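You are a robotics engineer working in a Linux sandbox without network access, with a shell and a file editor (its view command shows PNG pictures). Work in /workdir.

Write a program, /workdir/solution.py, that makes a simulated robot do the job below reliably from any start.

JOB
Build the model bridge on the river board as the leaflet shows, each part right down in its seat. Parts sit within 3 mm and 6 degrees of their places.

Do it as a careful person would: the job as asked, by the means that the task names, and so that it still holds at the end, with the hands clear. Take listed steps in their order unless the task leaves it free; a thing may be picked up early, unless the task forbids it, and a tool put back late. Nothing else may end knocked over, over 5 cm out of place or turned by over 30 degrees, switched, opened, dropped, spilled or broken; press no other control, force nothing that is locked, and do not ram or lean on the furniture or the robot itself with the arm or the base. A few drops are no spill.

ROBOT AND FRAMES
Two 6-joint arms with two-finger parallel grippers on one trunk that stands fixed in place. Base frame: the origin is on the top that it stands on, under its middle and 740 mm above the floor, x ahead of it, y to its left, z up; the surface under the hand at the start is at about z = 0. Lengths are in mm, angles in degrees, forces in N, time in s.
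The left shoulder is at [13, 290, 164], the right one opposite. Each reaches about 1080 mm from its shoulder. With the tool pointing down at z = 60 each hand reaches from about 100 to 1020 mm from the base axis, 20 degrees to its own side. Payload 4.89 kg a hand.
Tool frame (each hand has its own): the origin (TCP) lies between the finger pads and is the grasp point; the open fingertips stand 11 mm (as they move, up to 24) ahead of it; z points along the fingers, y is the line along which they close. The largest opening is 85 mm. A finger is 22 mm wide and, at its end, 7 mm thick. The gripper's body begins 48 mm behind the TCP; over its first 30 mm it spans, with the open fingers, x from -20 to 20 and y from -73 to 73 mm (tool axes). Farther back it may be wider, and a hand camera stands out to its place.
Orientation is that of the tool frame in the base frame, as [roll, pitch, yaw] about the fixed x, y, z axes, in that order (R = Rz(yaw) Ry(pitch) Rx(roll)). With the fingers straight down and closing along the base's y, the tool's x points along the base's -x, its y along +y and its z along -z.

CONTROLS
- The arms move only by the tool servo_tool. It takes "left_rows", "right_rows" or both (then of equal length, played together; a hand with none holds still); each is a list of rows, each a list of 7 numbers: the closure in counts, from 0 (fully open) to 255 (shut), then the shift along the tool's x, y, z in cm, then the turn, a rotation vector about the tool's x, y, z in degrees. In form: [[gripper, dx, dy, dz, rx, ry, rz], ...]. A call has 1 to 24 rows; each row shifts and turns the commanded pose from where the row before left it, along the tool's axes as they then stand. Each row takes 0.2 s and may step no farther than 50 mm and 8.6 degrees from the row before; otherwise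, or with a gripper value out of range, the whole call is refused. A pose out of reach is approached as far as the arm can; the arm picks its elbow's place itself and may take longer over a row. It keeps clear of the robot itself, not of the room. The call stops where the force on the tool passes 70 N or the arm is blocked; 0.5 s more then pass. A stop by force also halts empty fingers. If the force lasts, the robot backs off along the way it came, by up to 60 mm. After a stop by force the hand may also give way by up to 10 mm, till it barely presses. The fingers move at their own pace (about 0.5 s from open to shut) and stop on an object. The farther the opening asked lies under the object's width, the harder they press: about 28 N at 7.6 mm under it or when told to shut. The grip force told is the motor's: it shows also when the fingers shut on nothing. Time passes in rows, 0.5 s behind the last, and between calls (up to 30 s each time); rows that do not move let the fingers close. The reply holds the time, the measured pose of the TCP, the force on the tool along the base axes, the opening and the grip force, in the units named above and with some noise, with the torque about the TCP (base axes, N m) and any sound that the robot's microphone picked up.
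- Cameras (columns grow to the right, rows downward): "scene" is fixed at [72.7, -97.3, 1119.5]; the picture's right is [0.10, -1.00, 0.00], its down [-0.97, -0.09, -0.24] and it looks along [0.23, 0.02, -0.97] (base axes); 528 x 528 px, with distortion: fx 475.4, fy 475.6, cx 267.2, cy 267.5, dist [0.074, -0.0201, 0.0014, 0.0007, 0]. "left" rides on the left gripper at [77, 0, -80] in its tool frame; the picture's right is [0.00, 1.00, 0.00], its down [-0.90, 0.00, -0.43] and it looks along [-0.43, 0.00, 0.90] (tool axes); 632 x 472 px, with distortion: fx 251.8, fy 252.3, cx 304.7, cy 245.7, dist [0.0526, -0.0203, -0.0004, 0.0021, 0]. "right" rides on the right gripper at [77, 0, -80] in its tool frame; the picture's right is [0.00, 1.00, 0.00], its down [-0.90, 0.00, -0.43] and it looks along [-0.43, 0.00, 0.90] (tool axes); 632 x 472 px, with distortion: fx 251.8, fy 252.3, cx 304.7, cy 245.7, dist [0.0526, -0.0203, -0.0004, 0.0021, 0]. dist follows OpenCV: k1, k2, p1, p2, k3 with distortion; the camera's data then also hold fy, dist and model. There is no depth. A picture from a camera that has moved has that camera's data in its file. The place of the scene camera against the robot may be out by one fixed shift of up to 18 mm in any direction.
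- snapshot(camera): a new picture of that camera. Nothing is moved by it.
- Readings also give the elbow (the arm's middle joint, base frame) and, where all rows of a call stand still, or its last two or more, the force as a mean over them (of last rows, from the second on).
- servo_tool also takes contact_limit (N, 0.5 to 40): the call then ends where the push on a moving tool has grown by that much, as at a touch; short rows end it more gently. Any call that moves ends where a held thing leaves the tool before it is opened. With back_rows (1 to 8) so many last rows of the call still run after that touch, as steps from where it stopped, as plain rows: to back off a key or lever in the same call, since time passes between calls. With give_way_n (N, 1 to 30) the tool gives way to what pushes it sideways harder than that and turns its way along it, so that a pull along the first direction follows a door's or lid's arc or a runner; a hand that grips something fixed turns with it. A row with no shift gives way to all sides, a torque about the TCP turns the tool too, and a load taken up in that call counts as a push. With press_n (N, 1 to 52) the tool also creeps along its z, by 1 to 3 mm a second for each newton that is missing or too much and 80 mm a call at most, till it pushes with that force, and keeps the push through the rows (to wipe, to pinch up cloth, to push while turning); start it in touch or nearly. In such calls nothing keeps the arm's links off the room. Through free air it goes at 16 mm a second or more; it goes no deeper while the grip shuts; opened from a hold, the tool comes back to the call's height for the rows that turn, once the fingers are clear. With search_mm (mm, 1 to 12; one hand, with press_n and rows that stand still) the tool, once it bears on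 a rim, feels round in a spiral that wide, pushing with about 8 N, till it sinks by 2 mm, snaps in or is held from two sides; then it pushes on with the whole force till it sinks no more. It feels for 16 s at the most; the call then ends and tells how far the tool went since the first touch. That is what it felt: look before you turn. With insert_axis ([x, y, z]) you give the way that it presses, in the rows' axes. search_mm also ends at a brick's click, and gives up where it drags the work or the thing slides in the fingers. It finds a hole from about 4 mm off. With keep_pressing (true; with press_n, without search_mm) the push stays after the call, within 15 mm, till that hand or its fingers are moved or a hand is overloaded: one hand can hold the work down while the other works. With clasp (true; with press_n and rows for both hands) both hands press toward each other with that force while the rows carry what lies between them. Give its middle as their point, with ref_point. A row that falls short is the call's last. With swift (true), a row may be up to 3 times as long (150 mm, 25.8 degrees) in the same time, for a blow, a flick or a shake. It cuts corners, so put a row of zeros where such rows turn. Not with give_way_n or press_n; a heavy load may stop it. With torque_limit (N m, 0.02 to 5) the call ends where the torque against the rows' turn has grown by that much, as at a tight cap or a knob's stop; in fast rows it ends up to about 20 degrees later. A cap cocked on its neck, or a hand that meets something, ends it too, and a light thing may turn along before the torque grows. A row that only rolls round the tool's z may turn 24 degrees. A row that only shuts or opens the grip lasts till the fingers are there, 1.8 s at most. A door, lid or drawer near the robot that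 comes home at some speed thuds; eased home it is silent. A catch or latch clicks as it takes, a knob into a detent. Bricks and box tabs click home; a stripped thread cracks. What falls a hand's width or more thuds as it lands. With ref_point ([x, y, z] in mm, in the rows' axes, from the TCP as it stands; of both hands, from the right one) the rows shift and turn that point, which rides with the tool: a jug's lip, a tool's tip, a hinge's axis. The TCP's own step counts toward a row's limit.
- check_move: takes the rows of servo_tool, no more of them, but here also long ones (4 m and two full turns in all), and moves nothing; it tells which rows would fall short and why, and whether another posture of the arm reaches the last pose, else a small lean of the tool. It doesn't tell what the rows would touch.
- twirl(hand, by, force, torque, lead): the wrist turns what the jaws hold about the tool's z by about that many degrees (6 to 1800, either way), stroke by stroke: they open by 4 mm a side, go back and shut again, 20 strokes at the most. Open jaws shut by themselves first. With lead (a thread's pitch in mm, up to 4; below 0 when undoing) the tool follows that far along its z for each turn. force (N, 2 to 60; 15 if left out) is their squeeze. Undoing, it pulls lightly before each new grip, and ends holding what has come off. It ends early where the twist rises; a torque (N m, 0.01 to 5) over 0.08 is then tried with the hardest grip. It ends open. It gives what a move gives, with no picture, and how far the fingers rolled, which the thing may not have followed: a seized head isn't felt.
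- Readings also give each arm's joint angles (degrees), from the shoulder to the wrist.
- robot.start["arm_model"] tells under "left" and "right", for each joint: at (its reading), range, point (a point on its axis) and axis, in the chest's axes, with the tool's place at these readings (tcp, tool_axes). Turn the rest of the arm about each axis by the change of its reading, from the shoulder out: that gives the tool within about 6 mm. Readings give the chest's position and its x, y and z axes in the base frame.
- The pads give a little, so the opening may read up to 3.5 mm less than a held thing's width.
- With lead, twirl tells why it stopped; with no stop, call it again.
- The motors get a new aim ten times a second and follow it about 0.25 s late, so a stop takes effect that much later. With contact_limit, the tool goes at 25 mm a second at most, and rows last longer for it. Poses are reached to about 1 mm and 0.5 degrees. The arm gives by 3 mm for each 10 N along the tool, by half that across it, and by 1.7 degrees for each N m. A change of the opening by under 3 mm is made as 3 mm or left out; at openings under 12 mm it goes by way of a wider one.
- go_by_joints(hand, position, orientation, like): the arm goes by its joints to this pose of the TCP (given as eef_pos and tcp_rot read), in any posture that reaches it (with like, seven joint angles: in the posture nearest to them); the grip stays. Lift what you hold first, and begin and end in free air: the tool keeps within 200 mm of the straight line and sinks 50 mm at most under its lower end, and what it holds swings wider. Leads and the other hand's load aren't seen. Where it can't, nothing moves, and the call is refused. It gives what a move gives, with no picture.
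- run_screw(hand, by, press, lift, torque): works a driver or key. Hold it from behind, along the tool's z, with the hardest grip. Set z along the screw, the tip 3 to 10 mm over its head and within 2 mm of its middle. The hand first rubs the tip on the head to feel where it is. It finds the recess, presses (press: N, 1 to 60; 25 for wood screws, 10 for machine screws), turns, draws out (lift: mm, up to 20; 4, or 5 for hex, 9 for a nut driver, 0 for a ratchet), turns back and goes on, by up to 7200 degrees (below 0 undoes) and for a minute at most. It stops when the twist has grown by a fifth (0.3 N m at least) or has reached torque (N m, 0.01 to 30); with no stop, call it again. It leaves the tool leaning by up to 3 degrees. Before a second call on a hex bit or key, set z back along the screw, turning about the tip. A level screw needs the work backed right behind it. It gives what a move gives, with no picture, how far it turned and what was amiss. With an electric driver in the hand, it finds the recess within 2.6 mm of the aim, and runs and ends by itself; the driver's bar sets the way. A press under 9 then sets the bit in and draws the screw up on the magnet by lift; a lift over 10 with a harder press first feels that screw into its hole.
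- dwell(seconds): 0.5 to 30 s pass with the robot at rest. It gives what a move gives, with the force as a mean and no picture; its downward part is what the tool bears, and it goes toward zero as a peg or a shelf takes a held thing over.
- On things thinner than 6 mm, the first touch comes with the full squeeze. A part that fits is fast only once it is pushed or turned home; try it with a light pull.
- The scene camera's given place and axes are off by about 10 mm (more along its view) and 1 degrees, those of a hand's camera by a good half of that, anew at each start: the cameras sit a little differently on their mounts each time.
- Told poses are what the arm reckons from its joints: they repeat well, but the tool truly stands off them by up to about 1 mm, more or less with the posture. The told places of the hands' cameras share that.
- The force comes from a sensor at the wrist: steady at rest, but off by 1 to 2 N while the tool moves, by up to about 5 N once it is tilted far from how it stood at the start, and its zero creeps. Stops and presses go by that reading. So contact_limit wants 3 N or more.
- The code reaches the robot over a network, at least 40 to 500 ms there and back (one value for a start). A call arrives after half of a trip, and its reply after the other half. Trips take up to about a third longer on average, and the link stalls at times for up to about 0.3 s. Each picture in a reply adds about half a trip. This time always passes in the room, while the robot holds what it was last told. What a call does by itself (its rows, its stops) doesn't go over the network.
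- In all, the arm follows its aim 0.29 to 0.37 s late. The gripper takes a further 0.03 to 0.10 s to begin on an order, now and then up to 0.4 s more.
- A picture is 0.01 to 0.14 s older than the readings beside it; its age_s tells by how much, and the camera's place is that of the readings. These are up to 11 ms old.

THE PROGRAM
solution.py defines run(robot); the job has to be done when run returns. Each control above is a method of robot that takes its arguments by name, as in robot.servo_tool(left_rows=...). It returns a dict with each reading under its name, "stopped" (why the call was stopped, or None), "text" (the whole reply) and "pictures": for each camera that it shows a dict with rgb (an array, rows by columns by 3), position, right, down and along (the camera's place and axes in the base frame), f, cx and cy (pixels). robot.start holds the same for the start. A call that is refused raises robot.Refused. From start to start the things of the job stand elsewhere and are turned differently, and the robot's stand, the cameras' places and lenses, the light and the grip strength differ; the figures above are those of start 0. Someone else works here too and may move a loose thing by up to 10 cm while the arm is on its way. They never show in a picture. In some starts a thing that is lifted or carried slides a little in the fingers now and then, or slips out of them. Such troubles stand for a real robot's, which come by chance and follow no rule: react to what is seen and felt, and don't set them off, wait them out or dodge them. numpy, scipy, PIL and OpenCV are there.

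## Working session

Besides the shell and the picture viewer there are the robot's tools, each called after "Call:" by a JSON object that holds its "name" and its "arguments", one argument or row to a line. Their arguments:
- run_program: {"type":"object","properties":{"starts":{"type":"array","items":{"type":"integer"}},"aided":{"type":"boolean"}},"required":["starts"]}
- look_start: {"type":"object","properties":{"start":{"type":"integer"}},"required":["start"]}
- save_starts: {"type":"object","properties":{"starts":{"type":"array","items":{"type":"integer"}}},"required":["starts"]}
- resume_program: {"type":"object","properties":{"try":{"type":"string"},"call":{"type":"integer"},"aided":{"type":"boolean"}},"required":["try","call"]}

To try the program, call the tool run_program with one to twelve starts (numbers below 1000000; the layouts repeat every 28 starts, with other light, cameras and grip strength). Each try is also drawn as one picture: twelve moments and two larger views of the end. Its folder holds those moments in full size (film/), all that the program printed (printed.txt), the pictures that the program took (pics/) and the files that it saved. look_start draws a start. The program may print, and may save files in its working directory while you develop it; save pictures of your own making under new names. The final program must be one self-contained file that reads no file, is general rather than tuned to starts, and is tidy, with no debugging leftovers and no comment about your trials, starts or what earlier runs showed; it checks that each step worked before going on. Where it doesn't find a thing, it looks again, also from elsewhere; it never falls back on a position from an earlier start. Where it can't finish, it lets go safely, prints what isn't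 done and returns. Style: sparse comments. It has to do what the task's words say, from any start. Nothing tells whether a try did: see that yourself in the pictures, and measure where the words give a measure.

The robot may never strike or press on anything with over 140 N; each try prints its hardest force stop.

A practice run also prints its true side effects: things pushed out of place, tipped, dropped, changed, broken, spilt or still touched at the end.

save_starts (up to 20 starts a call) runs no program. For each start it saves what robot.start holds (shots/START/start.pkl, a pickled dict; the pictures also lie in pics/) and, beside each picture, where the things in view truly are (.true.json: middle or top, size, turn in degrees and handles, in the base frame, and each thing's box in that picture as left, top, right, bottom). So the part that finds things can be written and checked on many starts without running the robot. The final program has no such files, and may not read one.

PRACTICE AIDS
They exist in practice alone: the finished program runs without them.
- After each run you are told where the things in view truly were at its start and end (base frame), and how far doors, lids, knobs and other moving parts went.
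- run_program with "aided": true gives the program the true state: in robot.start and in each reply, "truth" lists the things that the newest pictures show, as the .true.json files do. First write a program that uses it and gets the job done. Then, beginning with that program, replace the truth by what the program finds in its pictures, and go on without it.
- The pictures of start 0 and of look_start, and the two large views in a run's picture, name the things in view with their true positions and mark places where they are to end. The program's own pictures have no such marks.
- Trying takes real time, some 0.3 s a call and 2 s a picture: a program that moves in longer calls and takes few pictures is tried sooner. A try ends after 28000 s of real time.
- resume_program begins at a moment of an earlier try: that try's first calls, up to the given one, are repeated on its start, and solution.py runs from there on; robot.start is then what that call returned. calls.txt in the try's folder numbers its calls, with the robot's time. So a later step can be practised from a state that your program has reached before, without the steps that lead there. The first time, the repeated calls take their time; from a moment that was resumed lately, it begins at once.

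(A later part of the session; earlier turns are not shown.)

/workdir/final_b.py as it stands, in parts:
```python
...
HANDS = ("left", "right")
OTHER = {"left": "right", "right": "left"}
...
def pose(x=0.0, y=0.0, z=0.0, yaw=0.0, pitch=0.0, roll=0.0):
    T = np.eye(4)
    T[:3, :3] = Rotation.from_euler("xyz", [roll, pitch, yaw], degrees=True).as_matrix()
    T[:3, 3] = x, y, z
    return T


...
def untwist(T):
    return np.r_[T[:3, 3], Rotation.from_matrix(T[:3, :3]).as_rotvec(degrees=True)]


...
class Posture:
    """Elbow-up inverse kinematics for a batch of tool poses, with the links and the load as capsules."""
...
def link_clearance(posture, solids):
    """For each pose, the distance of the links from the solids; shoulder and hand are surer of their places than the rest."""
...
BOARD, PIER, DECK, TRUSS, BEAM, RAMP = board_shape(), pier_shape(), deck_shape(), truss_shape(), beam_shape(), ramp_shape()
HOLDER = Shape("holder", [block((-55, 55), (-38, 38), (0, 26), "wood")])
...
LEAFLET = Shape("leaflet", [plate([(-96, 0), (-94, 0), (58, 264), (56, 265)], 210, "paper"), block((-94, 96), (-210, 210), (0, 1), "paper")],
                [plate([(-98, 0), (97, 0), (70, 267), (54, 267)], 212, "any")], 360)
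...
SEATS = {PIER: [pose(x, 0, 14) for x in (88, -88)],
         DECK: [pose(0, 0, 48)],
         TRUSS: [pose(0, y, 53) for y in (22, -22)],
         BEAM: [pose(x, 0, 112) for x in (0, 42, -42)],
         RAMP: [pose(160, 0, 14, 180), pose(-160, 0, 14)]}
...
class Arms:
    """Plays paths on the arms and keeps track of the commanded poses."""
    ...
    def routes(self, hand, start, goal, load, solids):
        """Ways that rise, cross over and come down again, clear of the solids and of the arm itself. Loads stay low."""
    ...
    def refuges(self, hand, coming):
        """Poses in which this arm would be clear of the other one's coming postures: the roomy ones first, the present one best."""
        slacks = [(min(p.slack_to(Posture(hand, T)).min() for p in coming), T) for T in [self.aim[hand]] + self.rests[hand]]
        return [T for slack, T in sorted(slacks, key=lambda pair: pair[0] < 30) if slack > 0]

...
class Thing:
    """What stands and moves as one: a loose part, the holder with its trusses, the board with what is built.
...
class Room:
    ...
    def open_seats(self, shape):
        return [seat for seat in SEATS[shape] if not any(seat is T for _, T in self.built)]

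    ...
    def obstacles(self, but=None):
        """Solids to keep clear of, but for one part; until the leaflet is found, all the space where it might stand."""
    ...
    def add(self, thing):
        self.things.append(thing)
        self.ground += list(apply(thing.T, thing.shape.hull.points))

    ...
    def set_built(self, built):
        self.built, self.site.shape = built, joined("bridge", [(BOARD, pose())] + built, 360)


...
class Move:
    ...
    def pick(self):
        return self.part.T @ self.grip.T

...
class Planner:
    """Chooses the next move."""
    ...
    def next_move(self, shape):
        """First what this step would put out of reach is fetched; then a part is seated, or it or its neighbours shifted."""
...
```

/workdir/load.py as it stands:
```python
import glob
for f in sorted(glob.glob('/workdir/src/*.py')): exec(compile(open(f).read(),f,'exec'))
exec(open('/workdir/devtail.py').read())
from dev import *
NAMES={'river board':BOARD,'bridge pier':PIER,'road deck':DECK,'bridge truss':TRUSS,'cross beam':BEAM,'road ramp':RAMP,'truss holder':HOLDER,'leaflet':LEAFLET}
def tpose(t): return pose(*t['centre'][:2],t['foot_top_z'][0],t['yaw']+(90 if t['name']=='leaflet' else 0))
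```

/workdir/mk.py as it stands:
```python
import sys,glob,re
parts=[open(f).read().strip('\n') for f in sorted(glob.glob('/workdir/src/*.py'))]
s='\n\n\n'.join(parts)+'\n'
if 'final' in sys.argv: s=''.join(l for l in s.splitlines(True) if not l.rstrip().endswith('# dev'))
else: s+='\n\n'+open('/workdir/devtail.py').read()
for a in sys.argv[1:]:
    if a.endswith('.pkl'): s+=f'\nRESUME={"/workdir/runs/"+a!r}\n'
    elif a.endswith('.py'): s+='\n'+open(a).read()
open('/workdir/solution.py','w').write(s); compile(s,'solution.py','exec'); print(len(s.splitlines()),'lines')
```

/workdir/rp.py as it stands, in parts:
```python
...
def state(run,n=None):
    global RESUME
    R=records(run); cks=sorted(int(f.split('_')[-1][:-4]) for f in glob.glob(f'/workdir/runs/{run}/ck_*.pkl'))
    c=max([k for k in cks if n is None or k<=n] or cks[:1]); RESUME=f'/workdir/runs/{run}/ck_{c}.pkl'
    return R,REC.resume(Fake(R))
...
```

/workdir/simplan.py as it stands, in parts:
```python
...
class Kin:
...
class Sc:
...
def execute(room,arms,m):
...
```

```bash
cd /workdir && cat > solution.py <<'E'
def run(robot):
    s = robot.start
    for h in ("left", "right"):
        print(h, s[h + "_eef_pos"], s[h + "_tcp_rot"], s[h + "_joint angles"])
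    print(s["stopped"], s["text"][:1500])
E
ls runs/048_start192/pics | grep png | tail -22 | tr '\n' ' '
```

```text
291_left.png 297_left.png 307_left.png 310_left.png 314_left.png 317_left.png 320_left.png 323_left.png 327_left.png 335_left.png 338_left.png 344_left.png 357_right.png 366_right.png 369_right.png 378_right.png 388_left.png 398_left.png 401_left.png 410_left.png 413_left.png 416_left.png 
```

Call:
{"name": "resume_program", "arguments": {
  "try": "048_start192",
  "call": 303
}}

```text
start 192: the program ran to its end; ended at 529 s after 0 calls; force stops 0; side effects: none; picture: runs/050_start192/film.png
truly, at the start (base frame, mm): river board middle [275.0, 20.0, 10.0], turned -90.0 degrees; bridge pier middle [476.0, 396.0, 23.0], turned -12.0 degrees; road ramp middle [207.0, -300.0, 24.0], turned -177.0 degrees; bridge pier middle [325.0, 316.0, 23.0], turned 5.0 degrees; road ramp middle [235.0, -411.0, 24.0], turned 25.0 degrees; road deck middle [238.0, 411.0, 7.0], turned 10.0 degrees; bridge truss middle [402.0, -63.0, 48.0], turned -107.0 degrees; bridge truss middle [444.0, -76.0, 48.0], turned -107.0 degrees; cross beam middle [139.0, 22.0, 10.0], turned -70.0 degrees; cross beam middle [502.0, -320.0, 10.0], turned 11.0 degrees; cross beam middle [434.0, -222.0, 10.0], turned 83.0 degrees; leaflet middle [602.0, 41.0, 133.0], turned -92.0 degrees; truss holder middle [423.0, -70.0, 13.0], turned -107.0 degrees
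truly, at the end (base frame, mm): river board middle [275.0, 20.0, 10.0], turned -90.0 degrees; bridge pier middle [275.0, -68.0, 37.0], turned -90.0 degrees; road ramp middle [207.0, -300.0, 24.0], turned -177.0 degrees; bridge pier middle [275.0, 108.0, 37.0], turned 90.0 degrees; road ramp middle [235.0, -411.0, 24.0], turned 25.0 degrees; road deck middle [276.0, 19.0, 55.0], turned -90.0 degrees; bridge truss middle [254.0, 19.0, 89.0], turned -90.0 degrees; bridge truss middle [298.0, 19.0, 89.0], turned -90.0 degrees; cross beam middle [275.0, 61.0, 122.0], turned -90.0 degrees; cross beam middle [276.0, 19.0, 122.0], turned -90.0 degrees; cross beam middle [275.0, -23.0, 122.0], turned 90.0 degrees; truss holder middle [423.0, -70.0, 13.0], turned -107.0 degrees; leaflet middle [602.0, 41.0, 133.0], turned -92.0 degrees
left [277.5, 19.6, 195.4] [179.8, 0.3, -0.1] [44.2, -3.6, 0.0, 116.2, 112.5, 89.6, -135.9]
right [454.3, -489.1, 380.8] [-179.7, 0.0, 170.1] [-29.3, -15.3, 0.0, 98.1, 83.0, 90.2, -19.4]
None t: 528.6
left_eef_pos: [277.5, 19.6, 195.4]
left_tcp_rot: [179.8, 0.3, -0.1]
left_wrist_force: [-0.3, -0.2, 0.5]
left_mean force: [-0.2, -0.44, 0.34]
left_moment: [0.02, -0.03, -0.01]
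left_finger_gap: 64.0
left_grip_force: 0.1
left_joint angles: [44.2, -3.6, 0.0, 116.2, 112.5, 89.6, -135.9]
left_elbow: [36.0, 433.8, 588.1]
right_eef_pos: [454.3, -489.1, 380.8]
right_tcp_rot: [-179.7, 0.0, 170.1]
right_wrist_force: [0.0, -0.2, 0.0]
right_mean force: [-0.14, -0.37, 0.08]
right_moment: [0.0, 0.02, 0.01]
right_finger_gap: 68.0
right_grip_force: 0.0
right_joint angles: [-29.3, -15.3, 0.0, 98.1, 83.0, 90.2, -19.4]
right_elbow: [-33.9, -359.0, 574.0]
left joints allow a turn about the tool's z of: [40.0, -310.0]
chest position: [-0.1, -0.1, 164.1]
chest axes: [[1.0, 0.0, 0.0], [0.0, 1.0, 0.0], [0.0, 0.0, 1.0]]
```

```bash
cd /workdir && python mk.py >/dev/null && cat simplan.py && cat rp.py | head -70
```

```text
exec(open('/workdir/rp.py').read())
import sys,io,contextlib
class Kin:
    Refused=RuntimeError
    def __init__(s,st): s.start={k:v for k,v in st.items() if k!='pictures'}; s.r=dict(s.start); s.rows=0; s.T={h:pose(*st[h+'_eef_pos'],*st[h+'_tcp_rot'][::-1]) for h in HANDS}
    def servo_tool(s,**kw):
        for h in HANDS:
            for r in kw.get(h+'_rows',[]): s.T[h]=s.T[h]@twist(np.array(r[1:])*[10,10,10,1,1,1]); s.rows+=1
            s.r[h+'_eef_pos']=s.T[h][:3,3]; s.r[h+'_tcp_rot']=Rotation.from_matrix(s.T[h][:3,:3]).as_euler('xyz',degrees=True)
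        s.r['stopped']=None; return dict(s.r)
    def check_move(s,**kw): return {'text':''}
class Sc:
    def hands(s): return HANDS
def world(i):
    room=Room(); tr=truth(i); trs=[]
    for t in tr:
        sh=NAMES.get(t['name'])
        if sh in (PIER,DECK,BEAM,RAMP): room.add(Thing(sh,tpose(t)))
        if sh is BOARD: room.site=Thing(BOARD,tpose(t))
        if sh is LEAFLET: room.things.append(Thing(LEAFLET,pose(*t['centre'][:2],0,wrap(t['yaw']+90,180))))
        if sh is TRUSS: trs.append(tpose(t))
    room.add(Thing(RACK,pose(*np.mean([T[:2,3] for T in trs],0),0,heading(trs[0]))))
    if not room.leaflets(): room.things.append(Thing(LEAFLET,pose(room.site.T[0,3]+335,room.site.T[1,3])))
    rng=np.random.default_rng(i)
    for sh in (PIER,BEAM,RAMP):
        while room.missing(sh):
            T=pose(rng.uniform(60,450),room.site.T[1,3]+(1 if sh is PIER else -1)*rng.uniform(150,480),0,rng.uniform(0,360))
            if clearance(T,sh.cloud,[s for s in room.obstacles() if s is not TABLE])>35 and min(np.linalg.norm((T[:3,3]-S)[:2]) for S in SHOULDER.values())>140: room.add(Thing(sh,T))
    arms=Arms(Kin(start(i)),room)
    for h in HANDS: arms.rise(h,325)
    return room,arms,Planner(room,arms,Sc())
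def execute(room,arms,m):
    h=m.hand
    free=arms.make_way(OTHER[h],m.course,False)
    if not(free and arms.travel(h,backed(m.pick(),HOVER),then=[m.pick()])): return 'NOREACH'+str(free)
    arms.line(h,m.pick()); room.remove(m.part); load=arms.load[h]=Load(m.part.shape,m.grip); ps=m.lifting(arms.aim[h],load,room.obstacles(),room.clutter); arms.play(h,ps); arms.drawn=getattr(arms,"drawn",0)+(len(ps)>4)
    ok=any(arms.travel(h,s,then=[m.target@inv(load.T)]) for s in m.stops(load,arms.aim[h],room,room.obstacles()))
    if not ok: return 'NOCARRY'
    arms.line(h,m.target@inv(load.T)); arms.load[h]=None
    if m.seat is None: room.add(Thing(load.shape,m.target))
    else: room.set_built(room.built+[(load.shape,m.seat)])
    arms.line(h,backed(arms.aim[h],HOVER))
def play(room,arms,pl,verbose=False):
    out=[]
    for _ in range(18):
        sh=next((s for s in SEATS if room.open_seats(s)),None)
        if not sh: return out+['DONE']
        t=time.time()
        with contextlib.redirect_stdout(sys.stdout if verbose else io.StringIO()): m=pl.next_move(sh)
        if not m: return out+['NOMOVE '+sh.name+f'({time.time()-t:.0f}s)']
        r=execute(room,arms,m); t=time.time()-t
        out.append(f"{m.part.shape.name[0]}{m.hand[0].upper()}{m.cost:.0f}"+('' if m.seat is not None else f'>{m.target[:2,3].round()}l{lean(m.target):.0f}')+(f'({t:.0f}s)' if t>3 else ''))
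        if r: return out+[r]
    return out
if __name__=='__main__':
    for i in [int(a) for a in sys.argv[1:] if a.isdigit()] or range(28):
        room,arms,pl=world(i); t=time.time()
        print(i,{s.name:len(room.parts(s)) for s in SEATS if room.missing(s)} or '',' '.join(play(room,arms,pl,'v' in sys.argv)),f'{time.time()-t:.0f}s rows',arms.robot.rows,'drawn',arms.drawn,flush=True)
exec(open('/workdir/load.py').read())
def records(run):
    out=[]
    with open(f'/workdir/runs/{run}/rec.pkl','rb') as f:
        while True:
            try: out.append(pickle.load(f))
            except EOFError: return out
import time
def trace(*a):
    print(' '.join(f'{x:.2f}' if isinstance(x,(float,np.floating)) else str(np.round(x,1)) if isinstance(x,np.ndarray) else str(x) for x in a))
class Fake:
    Refused=RuntimeError
    def __init__(s,R): s.R=R; s.start=R[0][2]; s.i=0
    def snapshot(s,camera): return s.R[s.i][2]
def state(run,n=None):
    global RESUME
    R=records(run); cks=sorted(int(f.split('_')[-1][:-4]) for f in glob.glob(f'/workdir/runs/{run}/ck_*.pkl'))
    c=max([k for k in cks if n is None or k<=n] or cks[:1]); RESUME=f'/workdir/runs/{run}/ck_{c}.pkl'
    return R,REC.resume(Fake(R))
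def viewat(b,i):
    R=b.arms.robot.R; assert R[i][0]=='snapshot',[k for k in range(max(0,i-8),min(len(R),i+8)) if R[k][0]=='snapshot']
    b.arms.robot.i=i; b.arms.reading=next(r[2] for r in R[i::-1] if r[0] in('servo_tool','start','dwell','go_by_joints'))
    return b.scout.look(R[i][1]['camera'])
def draw(v,fits=(),z=2,crop=False,mask=False,gain=1.25):
    im=np.clip(cv2.cvtColor(v.rgb,cv2.COLOR_RGB2BGR).astype(np.float32)*gain,0,255)
    if mask: im[...,0]+=60*(1-v.free)
    im=cv2.resize(np.clip(im,0,255).astype(np.uint8),None,fx=z,fy=z,interpolation=cv2.INTER_CUBIC); al=[]
    for f in fits:
        e=Edges(v,f.shape,f.T,getattr(f,'others',[]),5,getattr(f,'held',False)); pl,w=e.matches(np.zeros(7),0.7)
        for p,q in zip(e.uv,w/e.weight):
            c=(0,255,0) if q>0.5 else (0,255,255) if q>0.2 else (255,0,255)
            cv2.circle(im,tuple(np.round(((p+0.5)*z-0.5)*8).astype(int)),8,c,-1,cv2.LINE_AA,3)
        al.append(e.uv)
    if crop and sum(map(len,al)):
        al=np.vstack(al)*z; a=np.maximum(al.min(0)-30,0).astype(int); b=(al.max(0)+30).astype(int); im=im[a[1]:b[1],a[0]:b[0]]
    return im
```

```bash
cd /workdir && export OMP_NUM_THREADS=1 OPENBLAS_NUM_THREADS=1 && cat > t_lock.py <<'E'
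src=open('/workdir/simplan.py').read().split("if __name__")[0]; exec(src)
R,b=state('049_start192',36)
room=b.room
room.things=[t for t in room.things if t.shape in (RAMP,LEAFLET)]
room.add(Thing(HOLDER,pose(423,-70,0,-107)))
room.set_built([(s,T) for s in (PIER,DECK,TRUSS,BEAM) for T in SEATS[s]])
st={'left_eef_pos':[277.5,19.6,195.4],'left_tcp_rot':[179.8,0.3,-0.1],'right_eef_pos':[454.3,-489.1,380.8],'right_tcp_rot':[-179.7,0,170.1],'left_finger_gap':64,'right_finger_gap':68}
arms=Arms(Kin(st),room); pl=Planner(room,arms,Sc())
print([ (t.shape.name,t.T[:2,3].round()) for t in room.things])
for k in range(5):
    m=pl.next_move(RAMP)
    if not m: print('none'); break
    print(m.hand,m.cost,untwist(m.pick()).round(),m.target[:3,3].round())
    o=OTHER[m.hand]; refs=arms.refuges(o,m.course); print([T[:3,3].round() for T in refs[:8]])
    for T in refs[:6]:
        print(' routes',len(list(itertools.islice(arms.routes(o,arms.aim[o],T,None,room.obstacles()),9))))
    r=execute(room,arms,m); print('->',r)
    if r: pl.failures.append((m,m.part.middle))
    if not room.open_seats(RAMP): break
E
timeout 500 python t_lock.py
```

```text
[('leaflet', array([601.,  43.])), ('ramp', array([ 207., -302.])), ('ramp', array([ 235., -410.])), ('holder', array([423., -70.]))]
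  chart ramp left 2.30 True True 11
left 2.303299878701143 [ 194. -303.   33. -180.   -4.    0.] [274. 180.  14.]
[array([ -90., -160.,  380.]), array([ -90., -160.,  500.]), array([-316., -283.,  380.]), array([-316., -283.,  500.]), array([-222., -317.,  380.]), array([-222., -317.,  500.]), array([-140., -766.,  500.]), array([ 366., -163.,  500.])]
 routes 9
 routes 9
 routes 9
 routes 9
 routes 9
 routes 9
-> None
  chart ramp left 3.59 True True 14
left 3.585541070545337 [ 246. -405.   36. -174.  -36.  -15.] [ 275. -140.   14.]
[array([ -90., -160.,  380.]), array([ 366., -163.,  500.]), array([ 112., -125.,  500.]), array([ -90., -160.,  380.]), array([ -90., -160.,  500.]), array([-316., -283.,  380.]), array([-316., -283.,  500.]), array([-222., -317.,  380.])]
 routes 9
 routes 9
 routes 9
 routes 9
 routes 9
 routes 9
-> None
```

```bash
cd /workdir && export OMP_NUM_THREADS=1 OPENBLAS_NUM_THREADS=1 && cat > t_cl.py <<'E'
exec(open('/workdir/rp.py').read())
import sys
for d in sorted(sum((glob.glob(f'/workdir/runs/{a}_start*') for a in sys.argv[1:]),[])):
    run=d.split('/')[-1]
    R,b=state(run); c=b.room.clutter
    f=(c.gaps<0); lab,n=ndimage.label(f.any(-1))
    out=[]
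    for k in range(1,n+1):
        m=f&(lab==k)[...,None]; p=c.voxels[m]
        out.append(f'({p[:,0].min():.0f}..{p[:,0].max():.0f},{p[:,1].min():.0f}..{p[:,1].max():.0f},h{p[:,2].max():.0f})')
    print(run,' '.join(out))
    print('    blocked rests',{h:f"{(link_clearance(Posture(h,b.arms.rests[h]),[c])<14).sum()}/{len(b.arms.rests[h])}" for h in HANDS},flush=True)
    del R,b
E
timeout 550 python t_cl.py 047 049
```

```text
047_start156 (108..300,-816..-444,h100) (180..384,528..744,h100)
    blocked rests {'left': '0/38', 'right': '8/38'}
047_start158 (180..672,528..960,h100)
    blocked rests {'left': '0/38', 'right': '0/38'}
047_start159 (0..396,-960..-504,h100) (180..624,528..960,h100)
    blocked rests {'left': '0/38', 'right': '8/38'}
047_start162 (144..324,-708..-456,h100) (156..408,516..792,h100)
    blocked rests {'left': '0/38', 'right': '8/38'}
047_start167 (0..396,-960..-504,h100) (168..396,480..960,h100) (360..516,792..948,h100) (384..384,-684..-684,h4)
    blocked rests {'left': '0/38', 'right': '8/38'}
047_start171 (0..396,-960..-492,h100) (156..372,468..744,h100) (300..300,-804..-792,h100)
    blocked rests {'left': '8/38', 'right': '8/38'}
047_start172 (96..228,-636..-504,h100) (156..204,876..960,h100) (204..672,708..960,h100) (240..420,516..732,h100) (300..444,-636..-504,h100) (408..408,732..744,h100)
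    blocked rests {'left': '0/38', 'right': '6/38'}
047_start177 (168..648,528..960,h100) (204..420,-768..-492,h100) (384..396,756..768,h100) (408..408,732..744,h100) (456..456,780..780,h100)
    blocked rests {'left': '0/38', 'right': '0/38'}
047_start179 (0..384,-768..-552,h100) (72..360,420..648,h100) (228..228,432..432,h100)
    blocked rests {'left': '10/38', 'right': '4/38'}
047_start183 (0..312,-672..-492,h100) (168..372,468..660,h100)
    blocked rests {'left': '8/38', 'right': '8/38'}
047_start184 (108..300,-804..-444,h100) (168..360,564..804,h100)
    blocked rests {'left': '0/38', 'right': '8/38'}
047_start186 (180..660,528..960,h100) (228..228,564..576,h52)
    blocked rests {'left': '0/38', 'right': '0/38'}
049_start192 (192..672,516..960,h100) (204..492,-960..-504,h100) (504..636,-660..-492,h100)
    blocked rests {'left': '0/38', 'right': '0/38'}
049_start197 (0..420,-708..-444,h100) (108..312,516..708,h100)
    blocked rests {'left': '4/38', 'right': '8/38'}
```

```bash
cd /workdir && python mk.py
```

```text
2434 lines
```

Call:
{"name": "run_program", "arguments": {
  "starts": [199,200,201,202,203,204,205,206,207,208,209,210]
}}

```text
start 199: the program ran to its end; ended at 486 s after 294 calls; force stops 0; side effects: none; picture: runs/051_start199/film.png
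truly, at the start (base frame, mm): river board middle [189.0, 3.0, 10.0], turned -85.0 degrees; road ramp middle [411.0, -296.0, 24.0], turned 17.0 degrees; bridge pier middle [240.0, 352.0, 23.0], turned -123.0 degrees; road ramp middle [327.0, -454.0, 24.0], turned -171.0 degrees; road deck middle [461.0, 329.0, 7.0], turned 13.0 degrees; bridge truss middle [307.0, 47.0, 48.0], turned -85.0 degrees; bridge truss middle [351.0, 50.0, 48.0], turned -85.0 degrees; cross beam middle [328.0, -234.0, 10.0], turned 92.0 degrees; cross beam middle [373.0, -112.0, 10.0], turned -24.0 degrees; cross beam middle [316.0, -184.0, 10.0], turned -107.0 degrees; leaflet middle [561.0, 18.0, 133.0], turned -89.0 degrees; truss holder middle [329.0, 49.0, 13.0], turned -85.0 degrees
truly, at the end (base frame, mm): river board middle [189.0, 3.0, 10.0], turned -85.0 degrees; bridge pier middle [197.0, -85.0, 37.0], turned -85.0 degrees; road ramp middle [203.0, -156.0, 38.0], turned 95.0 degrees; bridge pier middle [181.0, 90.0, 37.0], turned -85.0 degrees; road ramp middle [175.0, 162.0, 38.0], turned -85.0 degrees; road deck middle [188.0, 2.0, 55.0], turned 95.0 degrees; bridge truss middle [210.0, 4.0, 89.0], turned -85.0 degrees; bridge truss middle [167.0, 0.0, 89.0], turned -85.0 degrees; cross beam middle [192.0, -39.0, 122.0], turned 95.0 degrees; cross beam middle [185.0, 44.0, 122.0], turned -85.0 degrees; cross beam middle [189.0, 2.0, 122.0], turned -85.0 degrees; truss holder middle [329.0, 49.0, 13.0], turned -85.0 degrees; leaflet middle [561.0, 18.0, 133.0], turned -89.0 degrees
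The bridge is built.

start 200: the program ran to its end; ended at 539 s after 289 calls; force stops 0; side effects: none; picture: runs/051_start200/film.png
truly, at the start (base frame, mm): river board middle [198.0, -32.0, 10.0], turned -87.0 degrees; bridge pier middle [374.0, 240.0, 23.0], turned 160.0 degrees; road ramp middle [446.0, -395.0, 24.0], turned 125.0 degrees; bridge pier middle [449.0, 330.0, 23.0], turned -65.0 degrees; road ramp middle [322.0, -337.0, 24.0], turned 176.0 degrees; road deck middle [229.0, 450.0, 7.0], turned -10.0 degrees; bridge truss middle [381.0, 17.0, 48.0], turned -69.0 degrees; bridge truss middle [422.0, 33.0, 48.0], turned -69.0 degrees; cross beam middle [343.0, 145.0, 10.0], turned -153.0 degrees; cross beam middle [301.0, -240.0, 10.0], turned -160.0 degrees; cross beam middle [418.0, -116.0, 10.0], turned 176.0 degrees; leaflet middle [596.0, 41.0, 133.0], turned -91.0 degrees; truss holder middle [401.0, 25.0, 13.0], turned -69.0 degrees
truly, at the end (base frame, mm): river board middle [198.0, -33.0, 10.0], turned -87.0 degrees; bridge pier middle [194.0, 56.0, 37.0], turned 92.0 degrees; road ramp middle [206.0, -192.0, 38.0], turned 93.0 degrees; bridge pier middle [202.0, -120.0, 37.0], turned -88.0 degrees; road ramp middle [191.0, 127.0, 38.0], turned -87.0 degrees; road deck middle [198.0, -32.0, 55.0], turned -87.0 degrees; bridge truss middle [220.0, -31.0, 89.0], turned -87.0 degrees; bridge truss middle [176.0, -34.0, 89.0], turned -87.0 degrees; cross beam middle [196.0, 9.0, 122.0], turned -87.0 degrees; cross beam middle [200.0, -74.0, 122.0], turned -87.0 degrees; cross beam middle [198.0, -33.0, 122.0], turned 93.0 degrees; truss holder middle [402.0, 25.0, 13.0], turned -69.0 degrees; antler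 piece middle [315.0, 549.0, 56.0], turned -90.0 degrees; moose muzzle middle [315.0, 587.0, 38.0], turned -90.0 degrees; fir sapling middle [315.0, 625.0, 44.0], turned -90.0 degrees; moose scarf middle [315.0, 663.0, 43.0], turned -90.0 degrees
The bridge is built.

start 201: the program ran to its end; ended at 523 s after 291 calls; force stops 0; side effects: none; picture: runs/051_start201/film.png
truly, at the start (base frame, mm): river board middle [140.0, 68.0, 10.0], turned -91.0 degrees; bridge pier middle [307.0, 236.0, 23.0], turned 21.0 degrees; road ramp middle [221.0, -219.0, 24.0], turned -8.0 degrees; road ramp middle [350.0, -345.0, 24.0], turned -122.0 degrees; road deck middle [217.0, 410.0, 7.0], turned -43.0 degrees; bridge truss middle [264.0, 65.0, 48.0], turned -110.0 degrees; bridge truss middle [306.0, 50.0, 48.0], turned -110.0 degrees; cross beam middle [244.0, 239.0, 10.0], turned 49.0 degrees; cross beam middle [376.0, -234.0, 10.0], turned -92.0 degrees; leaflet middle [457.0, 51.0, 133.0], turned -90.0 degrees; truss holder middle [285.0, 57.0, 13.0], turned -110.0 degrees
truly, at the end (base frame, mm): river board middle [140.0, 69.0, 10.0], turned -91.0 degrees; bridge pier middle [141.0, 157.0, 37.0], turned 89.0 degrees; road ramp middle [139.0, -91.0, 38.0], turned 89.0 degrees; bridge pier middle [139.0, -19.0, 37.0], turned 89.0 degrees; road ramp middle [142.0, 229.0, 38.0], turned -90.0 degrees; road deck middle [140.0, 69.0, 55.0], turned 89.0 degrees; bridge truss middle [162.0, 68.0, 89.0], turned -91.0 degrees; bridge truss middle [118.0, 68.0, 89.0], turned -91.0 degrees; cross beam middle [140.0, 110.0, 122.0], turned 89.0 degrees; cross beam middle [140.0, 68.0, 122.0], turned 89.0 degrees; cross beam middle [139.0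, 26.0, 122.0], turned -91.0 degrees; truss holder middle [285.0, 57.0, 13.0], turned -110.0 degrees; leaflet middle [457.0, 51.0, 133.0], turned -90.0 degrees
the pier slipped out of the left hand
The bridge is built.

start 202: the program ran to its end; ended at 453 s after 290 calls; force stops 0; side effects: none; picture: runs/051_start202/film.png
truly, at the start (base frame, mm): river board middle [240.0, 14.0, 10.0], turned -84.0 degrees; bridge pier middle [455.0, 230.0, 23.0], turned 22.0 degrees; road ramp middle [390.0, -265.0, 24.0], turned -33.0 degrees; bridge pier middle [384.0, 195.0, 23.0], turned -38.0 degrees; road ramp middle [256.0, -320.0, 24.0], turned -7.0 degrees; bridge truss middle [409.0, -64.0, 48.0], turned -75.0 degrees; bridge truss middle [451.0, -52.0, 48.0], turned -75.0 degrees; cross beam middle [506.0, -329.0, 10.0], turned 50.0 degrees; cross beam middle [396.0, -170.0, 10.0], turned 87.0 degrees; cross beam middle [535.0, -239.0, 10.0], turned 123.0 degrees; truss holder middle [430.0, -58.0, 13.0], turned -75.0 degrees; leaflet middle [613.0, 79.0, 133.0], turned -91.0 degrees
truly, at the end (base frame, mm): river board middle [239.0, 14.0, 10.0], turned -85.0 degrees; bridge pier middle [248.0, -73.0, 37.0], turned 95.0 degrees; road ramp middle [224.0, 173.0, 38.0], turned -85.0 degrees; bridge pier middle [231.0, 102.0, 37.0], turned -85.0 degrees; road ramp middle [255.0, -145.0, 38.0], turned 95.0 degrees; road deck middle [240.0, 15.0, 55.0], turned 96.0 degrees; bridge truss middle [219.0, 12.0, 89.0], turned -84.0 degrees; bridge truss middle [262.0, 17.0, 89.0], turned -84.0 degrees; cross beam middle [245.0, -27.0, 122.0], turned 96.0 degrees; cross beam middle [241.0, 15.0, 122.0], turned 96.0 degrees; cross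 beam middle [236.0, 56.0, 122.0], turned 96.0 degrees; truss holder middle [430.0, -58.0, 13.0], turned -75.0 degrees; leaflet middle [613.0, 79.0, 133.0], turned -91.0 degrees
The bridge is built.

start 203: the program ran to its end; ended at 507 s after 301 calls; force stops 0; side effects: none; picture: runs/051_start203/film.png
truly, at the start (base frame, mm): river board middle [259.0, -13.0, 10.0], turned 88.0 degrees; road ramp middle [498.0, -285.0, 24.0], turned -109.0 degrees; bridge pier middle [285.0, 257.0, 23.0], turned -112.0 degrees; road ramp middle [202.0, -368.0, 24.0], turned -103.0 degrees; road deck middle [242.0, 430.0, 7.0], turned -11.0 degrees; bridge truss middle [377.0, 78.0, 48.0], turned -88.0 degrees; bridge truss middle [421.0, 79.0, 48.0], turned -88.0 degrees; cross beam middle [430.0, -209.0, 10.0], turned 15.0 degrees; cross beam middle [415.0, -351.0, 10.0], turned 14.0 degrees; cross beam middle [410.0, -76.0, 10.0], turned -160.0 degrees; leaflet middle [604.0, 20.0, 133.0], turned -90.0 degrees; truss holder middle [399.0, 79.0, 13.0], turned -88.0 degrees
truly, at the end (base frame, mm): river board middle [259.0, -13.0, 10.0], turned 88.0 degrees; bridge pier middle [257.0, -101.0, 37.0], turned 88.0 degrees; road ramp middle [264.0, 147.0, 38.0], turned -92.0 degrees; bridge pier middle [262.0, 75.0, 37.0], turned -92.0 degrees; road ramp middle [254.0, -173.0, 38.0], turned 88.0 degrees; road deck middle [260.0, -13.0, 55.0], turned -92.0 degrees; bridge truss middle [238.0, -12.0, 89.0], turned -92.0 degrees; bridge truss middle [282.0, -14.0, 89.0], turned -92.0 degrees; cross beam middle [260.0, -13.0, 122.0], turned 89.0 degrees; cross beam middle [259.0, -55.0, 122.0], turned 88.0 degrees; cross beam middle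 [261.0, 29.0, 122.0], turned -91.0 degrees; truss holder middle [399.0, 79.0, 13.0], turned -88.0 degrees; antler piece middle [315.0, 549.0, 56.0], turned -90.0 degrees; moose muzzle middle [315.0, 587.0, 38.0], turned -90.0 degrees; fir sapling middle [315.0, 625.0, 44.0], turned -90.0 degrees; leaflet middle [604.0, 20.0, 133.0], turned -90.0 degrees
The bridge is built.

start 204: the program ran to its end; ended at 523 s after 284 calls; force stops 0; side effects: none; picture: runs/051_start204/film.png
truly, at the start (base frame, mm): river board middle [270.0, 62.0, 10.0], turned -93.0 degrees; bridge pier middle [437.0, 184.0, 23.0], turned 163.0 degrees; road ramp middle [359.0, -237.0, 24.0], turned -161.0 degrees; bridge pier middle [51.0, 183.0, 23.0], turned 147.0 degrees; road ramp middle [199.0, -280.0, 24.0], turned -3.0 degrees; road deck middle [372.0, 359.0, 7.0], turned 1.0 degrees; bridge truss middle [392.0, 28.0, 48.0], turned -94.0 degrees; bridge truss middle [436.0, 24.0, 48.0], turned -94.0 degrees; cross beam middle [496.0, -344.0, 10.0], turned -142.0 degrees; cross beam middle [434.0, -114.0, 10.0], turned -104.0 degrees; cross beam middle [500.0, -249.0, 10.0], turned 103.0 degrees; leaflet middle [594.0, 38.0, 133.0], turned -93.0 degrees; truss holder middle [414.0, 26.0, 13.0], turned -94.0 degrees
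truly, at the end (base frame, mm): river board middle [271.0, 61.0, 10.0], turned -93.0 degrees; bridge pier middle [276.0, 149.0, 37.0], turned 87.0 degrees; road ramp middle [262.0, -98.0, 38.0], turned 87.0 degrees; bridge pier middle [266.0, -27.0, 37.0], turned 87.0 degrees; road ramp middle [280.0, 220.0, 38.0], turned -93.0 degrees; road deck middle [271.0, 61.0, 55.0], turned 87.0 degrees; bridge truss middle [249.0, 62.0, 89.0], turned -93.0 degrees; bridge truss middle [293.0, 60.0, 89.0], turned -93.0 degrees; cross beam middle [269.0, 19.0, 122.0], turned -93.0 degrees; cross beam middle [274.0, 103.0, 122.0], turned -93.0 degrees; cross beam middle [271.0, 61.0, 122.0], turned 87.0 degrees; truss holder middle [413.0, 26.0, 13.0], turned -94.0 degrees; leaflet middle [594.0, 38.0, 133.0], turned -93.0 degrees
The bridge is built.

start 205: the program ran to its end; ended at 520 s after 305 calls; force stops 0; side effects: none; picture: runs/051_start205/film.png
truly, at the start (base frame, mm): river board middle [297.0, 23.0, 10.0], turned -91.0 degrees; bridge pier middle [295.0, 293.0, 23.0], turned -115.0 degrees; bridge pier middle [415.0, 184.0, 23.0], turned -151.0 degrees; road ramp middle [526.0, -331.0, 24.0], turned 5.0 degrees; road deck middle [325.0, 457.0, 7.0], turned -3.0 degrees; bridge truss middle [399.0, -12.0, 48.0], turned -84.0 degrees; bridge truss middle [443.0, -8.0, 48.0], turned -84.0 degrees; cross beam middle [244.0, -307.0, 10.0], turned 89.0 degrees; cross beam middle [430.0, -246.0, 10.0], turned -93.0 degrees; cross beam middle [321.0, -262.0, 10.0], turned 120.0 degrees; leaflet middle [598.0, -37.0, 133.0], turned -92.0 degrees; truss holder middle [421.0, -10.0, 13.0], turned -84.0 degrees
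truly, at the end (base frame, mm): river board middle [296.0, 21.0, 10.0], turned -92.0 degrees; bridge pier middle [299.0, 109.0, 37.0], turned -92.0 degrees; road ramp middle [301.0, 181.0, 38.0], turned -91.0 degrees; bridge pier middle [294.0, -67.0, 37.0], turned -92.0 degrees; road ramp middle [292.0, -138.0, 38.0], turned 88.0 degrees; road deck middle [297.0, 21.0, 55.0], turned -92.0 degrees; bridge truss middle [276.0, 21.0, 89.0], turned -92.0 degrees; bridge truss middle [320.0, 20.0, 89.0], turned -92.0 degrees; cross beam middle [299.0, 62.0, 122.0], turned 89.0 degrees; cross beam middle [297.0, 21.0, 122.0], turned -92.0 degrees; cross beam middle [296.0, -21.0, 122.0], turned 89.0 degrees; truss holder middle [421.0, -10.0, 13.0], turned -84.0 degrees; leaflet middle [598.0, -37.0, 133.0], turned -92.0 degrees; antler piece middle [315.0, 549.0, 56.0], turned -90.0 degrees
a ramp does not seem to be in its seat
The bridge is built.

start 206: the program ran to its end; ended at 474 s after 300 calls; force stops 0; side effects: none; picture: runs/051_start206/film.png
truly, at the start (base frame, mm): river board middle [183.0, -11.0, 10.0], turned -91.0 degrees; bridge pier middle [318.0, 187.0, 23.0], turned 100.0 degrees; road ramp middle [339.0, -204.0, 24.0], turned 168.0 degrees; bridge pier middle [302.0, 121.0, 23.0], turned -73.0 degrees; road ramp middle [352.0, -431.0, 24.0], turned 101.0 degrees; road deck middle [333.0, 344.0, 7.0], turned -110.0 degrees; bridge truss middle [290.0, -55.0, 48.0], turned -97.0 degrees; bridge truss middle [334.0, -60.0, 48.0], turned -97.0 degrees; cross beam middle [208.0, -317.0, 10.0], turned 130.0 degrees; cross beam middle [317.0, -284.0, 10.0], turned 13.0 degrees; cross beam middle [458.0, -313.0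, 10.0], turned -23.0 degrees; leaflet middle [555.0, -44.0, 133.0], turned -88.0 degrees; truss holder middle [312.0, -58.0, 13.0], turned -97.0 degrees
truly, at the end (base frame, mm): river board middle [182.0, -11.0, 10.0], turned -91.0 degrees; bridge pier middle [183.0, 78.0, 37.0], turned 89.0 degrees; road ramp middle [185.0, 149.0, 38.0], turned -91.0 degrees; bridge pier middle [181.0, -98.0, 37.0], turned -91.0 degrees; road ramp middle [180.0, -170.0, 38.0], turned 89.0 degrees; road deck middle [182.0, -10.0, 55.0], turned -91.0 degrees; bridge truss middle [160.0, -10.0, 89.0], turned -91.0 degrees; bridge truss middle [204.0, -11.0, 89.0], turned -91.0 degrees; cross beam middle [183.0, 31.0, 122.0], turned 89.0 degrees; cross beam middle [181.0, -52.0, 122.0], turned 89.0 degrees; cross beam middle [181.0, -10.0, 122.0], turned -91.0 degrees; truss holder middle [312.0, -58.0, 13.0], turned -97.0 degrees; leaflet middle [555.0, -44.0, 133.0], turned -88.0 degrees
the deck was not gripped
The bridge is built.

start 207: the program ran to its end; ended at 553 s after 320 calls; force stops 0; side effects: none; picture: runs/051_start207/film.png
truly, at the start (base frame, mm): river board middle [200.0, -15.0, 10.0], turned -89.0 degrees; bridge pier middle [361.0, 167.0, 23.0], turned 22.0 degrees; bridge pier middle [226.0, 282.0, 23.0], turned -50.0 degrees; road ramp middle [289.0, -453.0, 24.0], turned 159.0 degrees; road deck middle [274.0, 365.0, 7.0], turned 3.0 degrees; bridge truss middle [303.0, -24.0, 48.0], turned -83.0 degrees; bridge truss middle [347.0, -19.0, 48.0], turned -83.0 degrees; cross beam middle [504.0, -241.0, 10.0], turned 89.0 degrees; cross beam middle [372.0, -362.0, 10.0], turned 160.0 degrees; cross beam middle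 [361.0, -147.0, 10.0], turned 52.0 degrees; leaflet middle [557.0, 30.0, 133.0], turned -91.0 degrees; truss holder middle [325.0, -21.0, 13.0], turned -83.0 degrees
truly, at the end (base frame, mm): river board middle [200.0, -16.0, 10.0], turned -90.0 degrees; bridge pier middle [200.0, 72.0, 37.0], turned 90.0 degrees; road ramp middle [199.0, 143.0, 38.0], turned -90.0 degrees; bridge pier middle [201.0, -104.0, 37.0], turned -90.0 degrees; road ramp middle [201.0, -176.0, 38.0], turned 90.0 degrees; road deck middle [201.0, -16.0, 55.0], turned 90.0 degrees; bridge truss middle [223.0, -16.0, 89.0], turned -90.0 degrees; bridge truss middle [179.0, -16.0, 89.0], turned -90.0 degrees; cross beam middle [200.0, 26.0, 122.0], turned 90.0 degrees; cross beam middle [201.0, -58.0, 122.0], turned 90.0 degrees; cross beam middle [201.0, -16.0, 122.0], turned 90.0 degrees; truss holder middle [326.0, -21.0, 13.0], turned -83.0 degrees; antler piece middle [265.0, 499.0, 56.0], turned -90.0 degrees; moose muzzle middle [265.0, 537.0, 38.0], turned -90.0 degrees; fir sapling middle [265.0, 575.0, 44.0], turned -90.0 degrees; moose scarf middle [265.0, 613.0, 43.0], turned -90.0 degrees
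the pier slipped out of the left hand
The bridge is built.

start 208: the program ran to its end; ended at 645 s after 341 calls; force stops 0; side effects: none; picture: runs/051_start208/film.png
truly, at the start (base frame, mm): river board middle [275.0, -30.0, 10.0], turned -90.0 degrees; bridge pier middle [236.0, 278.0, 23.0], turned 167.0 degrees; road ramp middle [92.0, -197.0, 24.0], turned -17.0 degrees; bridge pier middle [441.0, 111.0, 23.0], turned -32.0 degrees; road ramp middle [415.0, -186.0, 24.0], turned 148.0 degrees; road deck middle [405.0, 354.0, 7.0], turned -58.0 degrees; bridge truss middle [413.0, -26.0, 48.0], turned -93.0 degrees; bridge truss middle [457.0, -29.0, 48.0], turned -93.0 degrees; cross beam middle [178.0, 53.0, 10.0], turned -34.0 degrees; cross beam middle [528.0, -317.0, 10.0], turned -130.0 degrees; leaflet middle [600.0, -34.0, 133.0], turned -89.0 degrees; truss holder middle [435.0, -27.0, 13.0], turned -93.0 degrees
truly, at the end (base frame, mm): river board middle [276.0, -29.0, 10.0], turned -90.0 degrees; bridge pier middle [276.0, -117.0, 37.0], turned 90.0 degrees; road ramp middle [277.0, 130.0, 38.0], turned -90.0 degrees; bridge pier middle [276.0, 59.0, 37.0], turned -90.0 degrees; road ramp middle [275.0, -189.0, 38.0], turned 90.0 degrees; road deck middle [276.0, -29.0, 55.0], turned -90.0 degrees; bridge truss middle [298.0, -29.0, 89.0], turned -90.0 degrees; bridge truss middle [254.0, -28.0, 89.0], turned -90.0 degrees; cross beam middle [276.0, 14.0, 122.0], turned -91.0 degrees; cross beam middle [276.0, -70.0, 122.0], turned 89.0 degrees; cross beam middle [277.0, -28.0, 122.0], turned -91.0 degrees; truss holder middle [435.0, -27.0, 13.0], turned -93.0 degrees; antler piece middle [315.0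, 499.0, 56.0], turned -90.0 degrees; moose muzzle middle [315.0, 537.0, 38.0], turned -90.0 degrees; leaflet middle [600.0, -34.0, 133.0], turned -89.0 degrees; fir sapling middle [315.0, 575.0, 44.0], turned -90.0 degrees
the pier slipped out of the right hand
the deck was not gripped
a beam does not seem to be in its seat
The bridge is built.

start 209: the program ran to its end; ended at 772 s after 418 calls; force stops 0; side effects: none; picture: runs/051_start209/film.png
truly, at the start (base frame, mm): river board middle [238.0, -382.0, 10.0], turned -85.0 degrees; bridge pier middle [342.0, -63.0, 23.0], turned -148.0 degrees; road ramp middle [459.0, -799.0, 24.0], turned 149.0 degrees; bridge pier middle [456.0, -162.0, 23.0], turned 156.0 degrees; road ramp middle [172.0, -743.0, 24.0], turned 150.0 degrees; road deck middle [238.0, 47.0, 7.0], turned -8.0 degrees; bridge truss middle [351.0, -386.0, 48.0], turned -87.0 degrees; bridge truss middle [395.0, -383.0, 48.0], turned -87.0 degrees; cross beam middle [358.0, -237.0, 10.0], turned -57.0 degrees; cross beam middle [365.0, -630.0, 10.0], turned -44.0 degrees; cross beam middle [290.0, -804.0, 10.0], turned 47.0 degrees; antler piece middle [315.0, 149.0, 56.0], turned -90.0 degrees; moose muzzle middle [315.0, 187.0, 38.0], turned -90.0 degrees; fir sapling middle [315.0, 225.0, 44.0], turned -90.0 degrees; slotted holder middle [315.0, 225.0, 13.0], turned -90.0 degrees; moose scarf middle [315.0, 263.0, 43.0], turned -90.0 degrees
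truly, at the end (base frame, mm): river board middle [238.0, -383.0, 10.0], turned -86.0 degrees; bridge pier middle [232.0, -295.0, 37.0], turned -86.0 degrees; road ramp middle [226.0, -224.0, 38.0], turned -85.0 degrees; bridge pier middle [245.0, -471.0, 37.0], turned 94.0 degrees; road ramp middle [251.0, -542.0, 38.0], turned 94.0 degrees; road deck middle [239.0, -383.0, 55.0], turned -85.0 degrees; bridge truss middle [261.0, -382.0, 89.0], turned -86.0 degrees; bridge truss middle [217.0, -385.0, 89.0], turned -85.0 degrees; cross beam middle [236.0, -342.0, 122.0], turned -85.0 degrees; cross beam middle [239.0, -383.0, 122.0], turned -85.0 degrees; cross beam middle [242.0, -425.0, 122.0], turned -85.0 degrees; truss holder middle [374.0, -385.0, 13.0], turned -87.0 degrees; leaflet middle [604.0, 490.0, 133.0], turned -90.0 degrees; leaflet middle [604.0, -359.0, 133.0], turned -89.0 degrees; oval plinth middle [280.0, 490.0, 11.0], turned -90.0 degrees
the ramp slipped out of the left hand
The bridge is built.

start 210: the program ran to its end; ended at 463 s after 281 calls; force stops 0; side effects: none; picture: runs/051_start210/film.png
truly, at the start (base frame, mm): river board middle [285.0, 2.0, 10.0], turned -90.0 degrees; road ramp middle [559.0, -345.0, 24.0], turned -142.0 degrees; bridge pier middle [425.0, 181.0, 23.0], turned -166.0 degrees; road ramp middle [189.0, -379.0, 24.0], turned 59.0 degrees; road deck middle [450.0, 341.0, 7.0], turned 160.0 degrees; bridge truss middle [386.0, 30.0, 48.0], turned -92.0 degrees; bridge truss middle [430.0, 28.0, 48.0], turned -92.0 degrees; cross beam middle [418.0, -112.0, 10.0], turned -104.0 degrees; cross beam middle [138.0, -193.0, 10.0], turned -134.0 degrees; cross beam middle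 [459.0, -246.0, 10.0], turned 155.0 degrees; leaflet middle [603.0, -59.0, 133.0], turned -90.0 degrees; truss holder middle [408.0, 29.0, 13.0], turned -92.0 degrees
truly, at the end (base frame, mm): river board middle [286.0, 3.0, 10.0], turned -91.0 degrees; bridge pier middle [285.0, -85.0, 37.0], turned -91.0 degrees; road ramp middle [288.0, 162.0, 38.0], turned -91.0 degrees; bridge pier middle [287.0, 91.0, 37.0], turned -91.0 degrees; road ramp middle [284.0, -157.0, 38.0], turned 90.0 degrees; road deck middle [286.0, 2.0, 55.0], turned 89.0 degrees; bridge truss middle [264.0, 3.0, 89.0], turned -91.0 degrees; bridge truss middle [308.0, 2.0, 89.0], turned -91.0 degrees; cross beam middle [286.0, 3.0, 122.0], turned -90.0 degrees; cross beam middle [286.0, 44.0, 122.0], turned -90.0 degrees; cross beam middle [286.0, -40.0, 122.0], turned 90.0 degrees; truss holder middle [408.0, 29.0, 13.0], turned -92.0 degrees; leaflet middle [603.0, -59.0, 133.0], turned -90.0 degrees
The bridge is built.
```

```bash
cd /workdir && grep -B6 -A8 "was not gripped" runs/051_start206/trace.txt runs/051_start208/trace.txt | cut -d/ -f2- | cut -c1-210; grep -h "found deck\|board left\|board right" runs/051_start206/trace.txt | tail -4; grep -h "found deck" runs/051_start208/trace.txt
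```

```text
051_start206/trace.txt-#74   rise pier 1.15 0.34
051_start206/trace.txt-#74 CHECKPOINT
051_start206/trace.txt-#74   chart deck left 1.91 True True 37
051_start206/trace.txt-#74 move deck left 1.91 [333.7 343.4 21.3] 70.05 0.04 78 to [182.7 -10.9 48.6] True
051_start206/trace.txt-#79 confirm deck 0.89 0.85 1.00 330 [0.3 1.4 0.6 0.0 -0.0 -0.1]
051_start206/trace.txt-#81 took True 78.40 [0.5 1.0 4.8 0.6 0.1 -0.1] [-1.8 -0.5 11.1]
051_start206/trace.txt:#83 SETBACK the deck was not gripped 122.20 [332.5 344.2 7.4]
051_start206/trace.txt-#83 CHECKPOINT
051_start206/trace.txt-#95 examined deck [271.1 342.4 14.0] 4 0.78 0.74 4.00 [274.3 345.3 0.7 0.0 0.0 -118.1]
051_start206/trace.txt-#95   chart deck right 2.62 True True 15
051_start206/trace.txt-#95 move deck right 2.62 [274.3 345.3 22.1] 61.92 0.04 78 to [182.7 -10.9 48.6] True
051_start206/trace.txt-#101 confirm deck 0.84 0.82 1.00 330 [-0.2 0.0 -0.5 -0.0 -0.1 -0.1]
051_start206/trace.txt-#106 took False 58.00 [-0.4 -1.0 0.1 -0.3 0.3 0.2] [-0.4 -0.2 1.7]
051_start206/trace.txt-#110  held False 278 0.85 98.54 [-0.0 -0.2 0.1 -0.3 0.3 -0.2] swung 0.85 98.54 [-0.0 -0.3 0.1 -0.5 0.3 -0.2]
051_start206/trace.txt-#110  site 126 0.72 [0.2 -0.1 -0.4 -0.0 -0.1 -0.1]
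--
051_start208/trace.txt-#113   rise pier -0.81 -0.88
051_start208/trace.txt-#113 CHECKPOINT
051_start208/trace.txt-#113   chart deck left 1.73 True True 38
051_start208/trace.txt-#113 move deck left 1.73 [405.2 354.1 21.8] 121.47 0.18 78 to [275.0 -30.0 48.3] True
051_start208/trace.txt-#120 confirm deck 0.85 0.83 1.00 330 [-0.4 -0.2 0.2 0.1 0.2 -0.0]
051_start208/trace.txt-#122 took True 78.70 [-0.8 0.8 5.3 0.1 -0.1 -0.1] [0.2 -0.2 3.2]
051_start208/trace.txt:#124 SETBACK the deck was not gripped 226.70 [405.6 353.9 7.6]
051_start208/trace.txt-#124 CHECKPOINT
051_start208/trace.txt-#136 examined deck [323.6 371.5 14.0] 4 0.80 0.77 3.97 [329.3 361.5 0.2 -0.0 -0.0 -54.5]
051_start208/trace.txt-#136   chart deck left 1.63 True True 39
051_start208/trace.txt-#136 move deck left 1.63 [329.3 361.5 21.6] 125.52 0.03 78 to [275.0 -30.0 48.3] True
051_start208/trace.txt-#141 confirm deck 0.85 0.84 1.00 330 [0.2 -0.4 0.4 -0.0 -0.1 -0.0]
051_start208/trace.txt-#146 took False 58.00 [0.2 0.8 -0.5 -0.0 0.2 -0.2] [-0.1 -0.2 1.8]
051_start208/trace.txt-#150  held False 310 0.84 106.90 [0.1 -0.3 -0.1 0.0 -0.1 0.2] swung 0.84 106.97 [0.1 -0.3 -0.1 0.0 -0.1 0.2]
051_start208/trace.txt-#150  site 141 0.66 [-0.4 -0.1 0.8 0.3 0.2 0.1]
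#24 board right 250 0.89 [182.5 -10.9] 88.84 [12.3 4.4 -7.3 0.4 -0.1 0.2]
#27 board right 316 0.90 [182.6 -10.9] 88.93 [12.0 4.4 -7.3 0.4 -0.1 0.1]
#30 board right 198 0.90 [182.7 -10.9] 88.97 [11.8 4.6 -7.3 0.4 -0.0 0.1]
#30 found deck [333.7 343.4] 70.05 0.69 0.64 1.00
#30 found deck [405.2 354.2] 121.47 0.57 0.63 1.00
```

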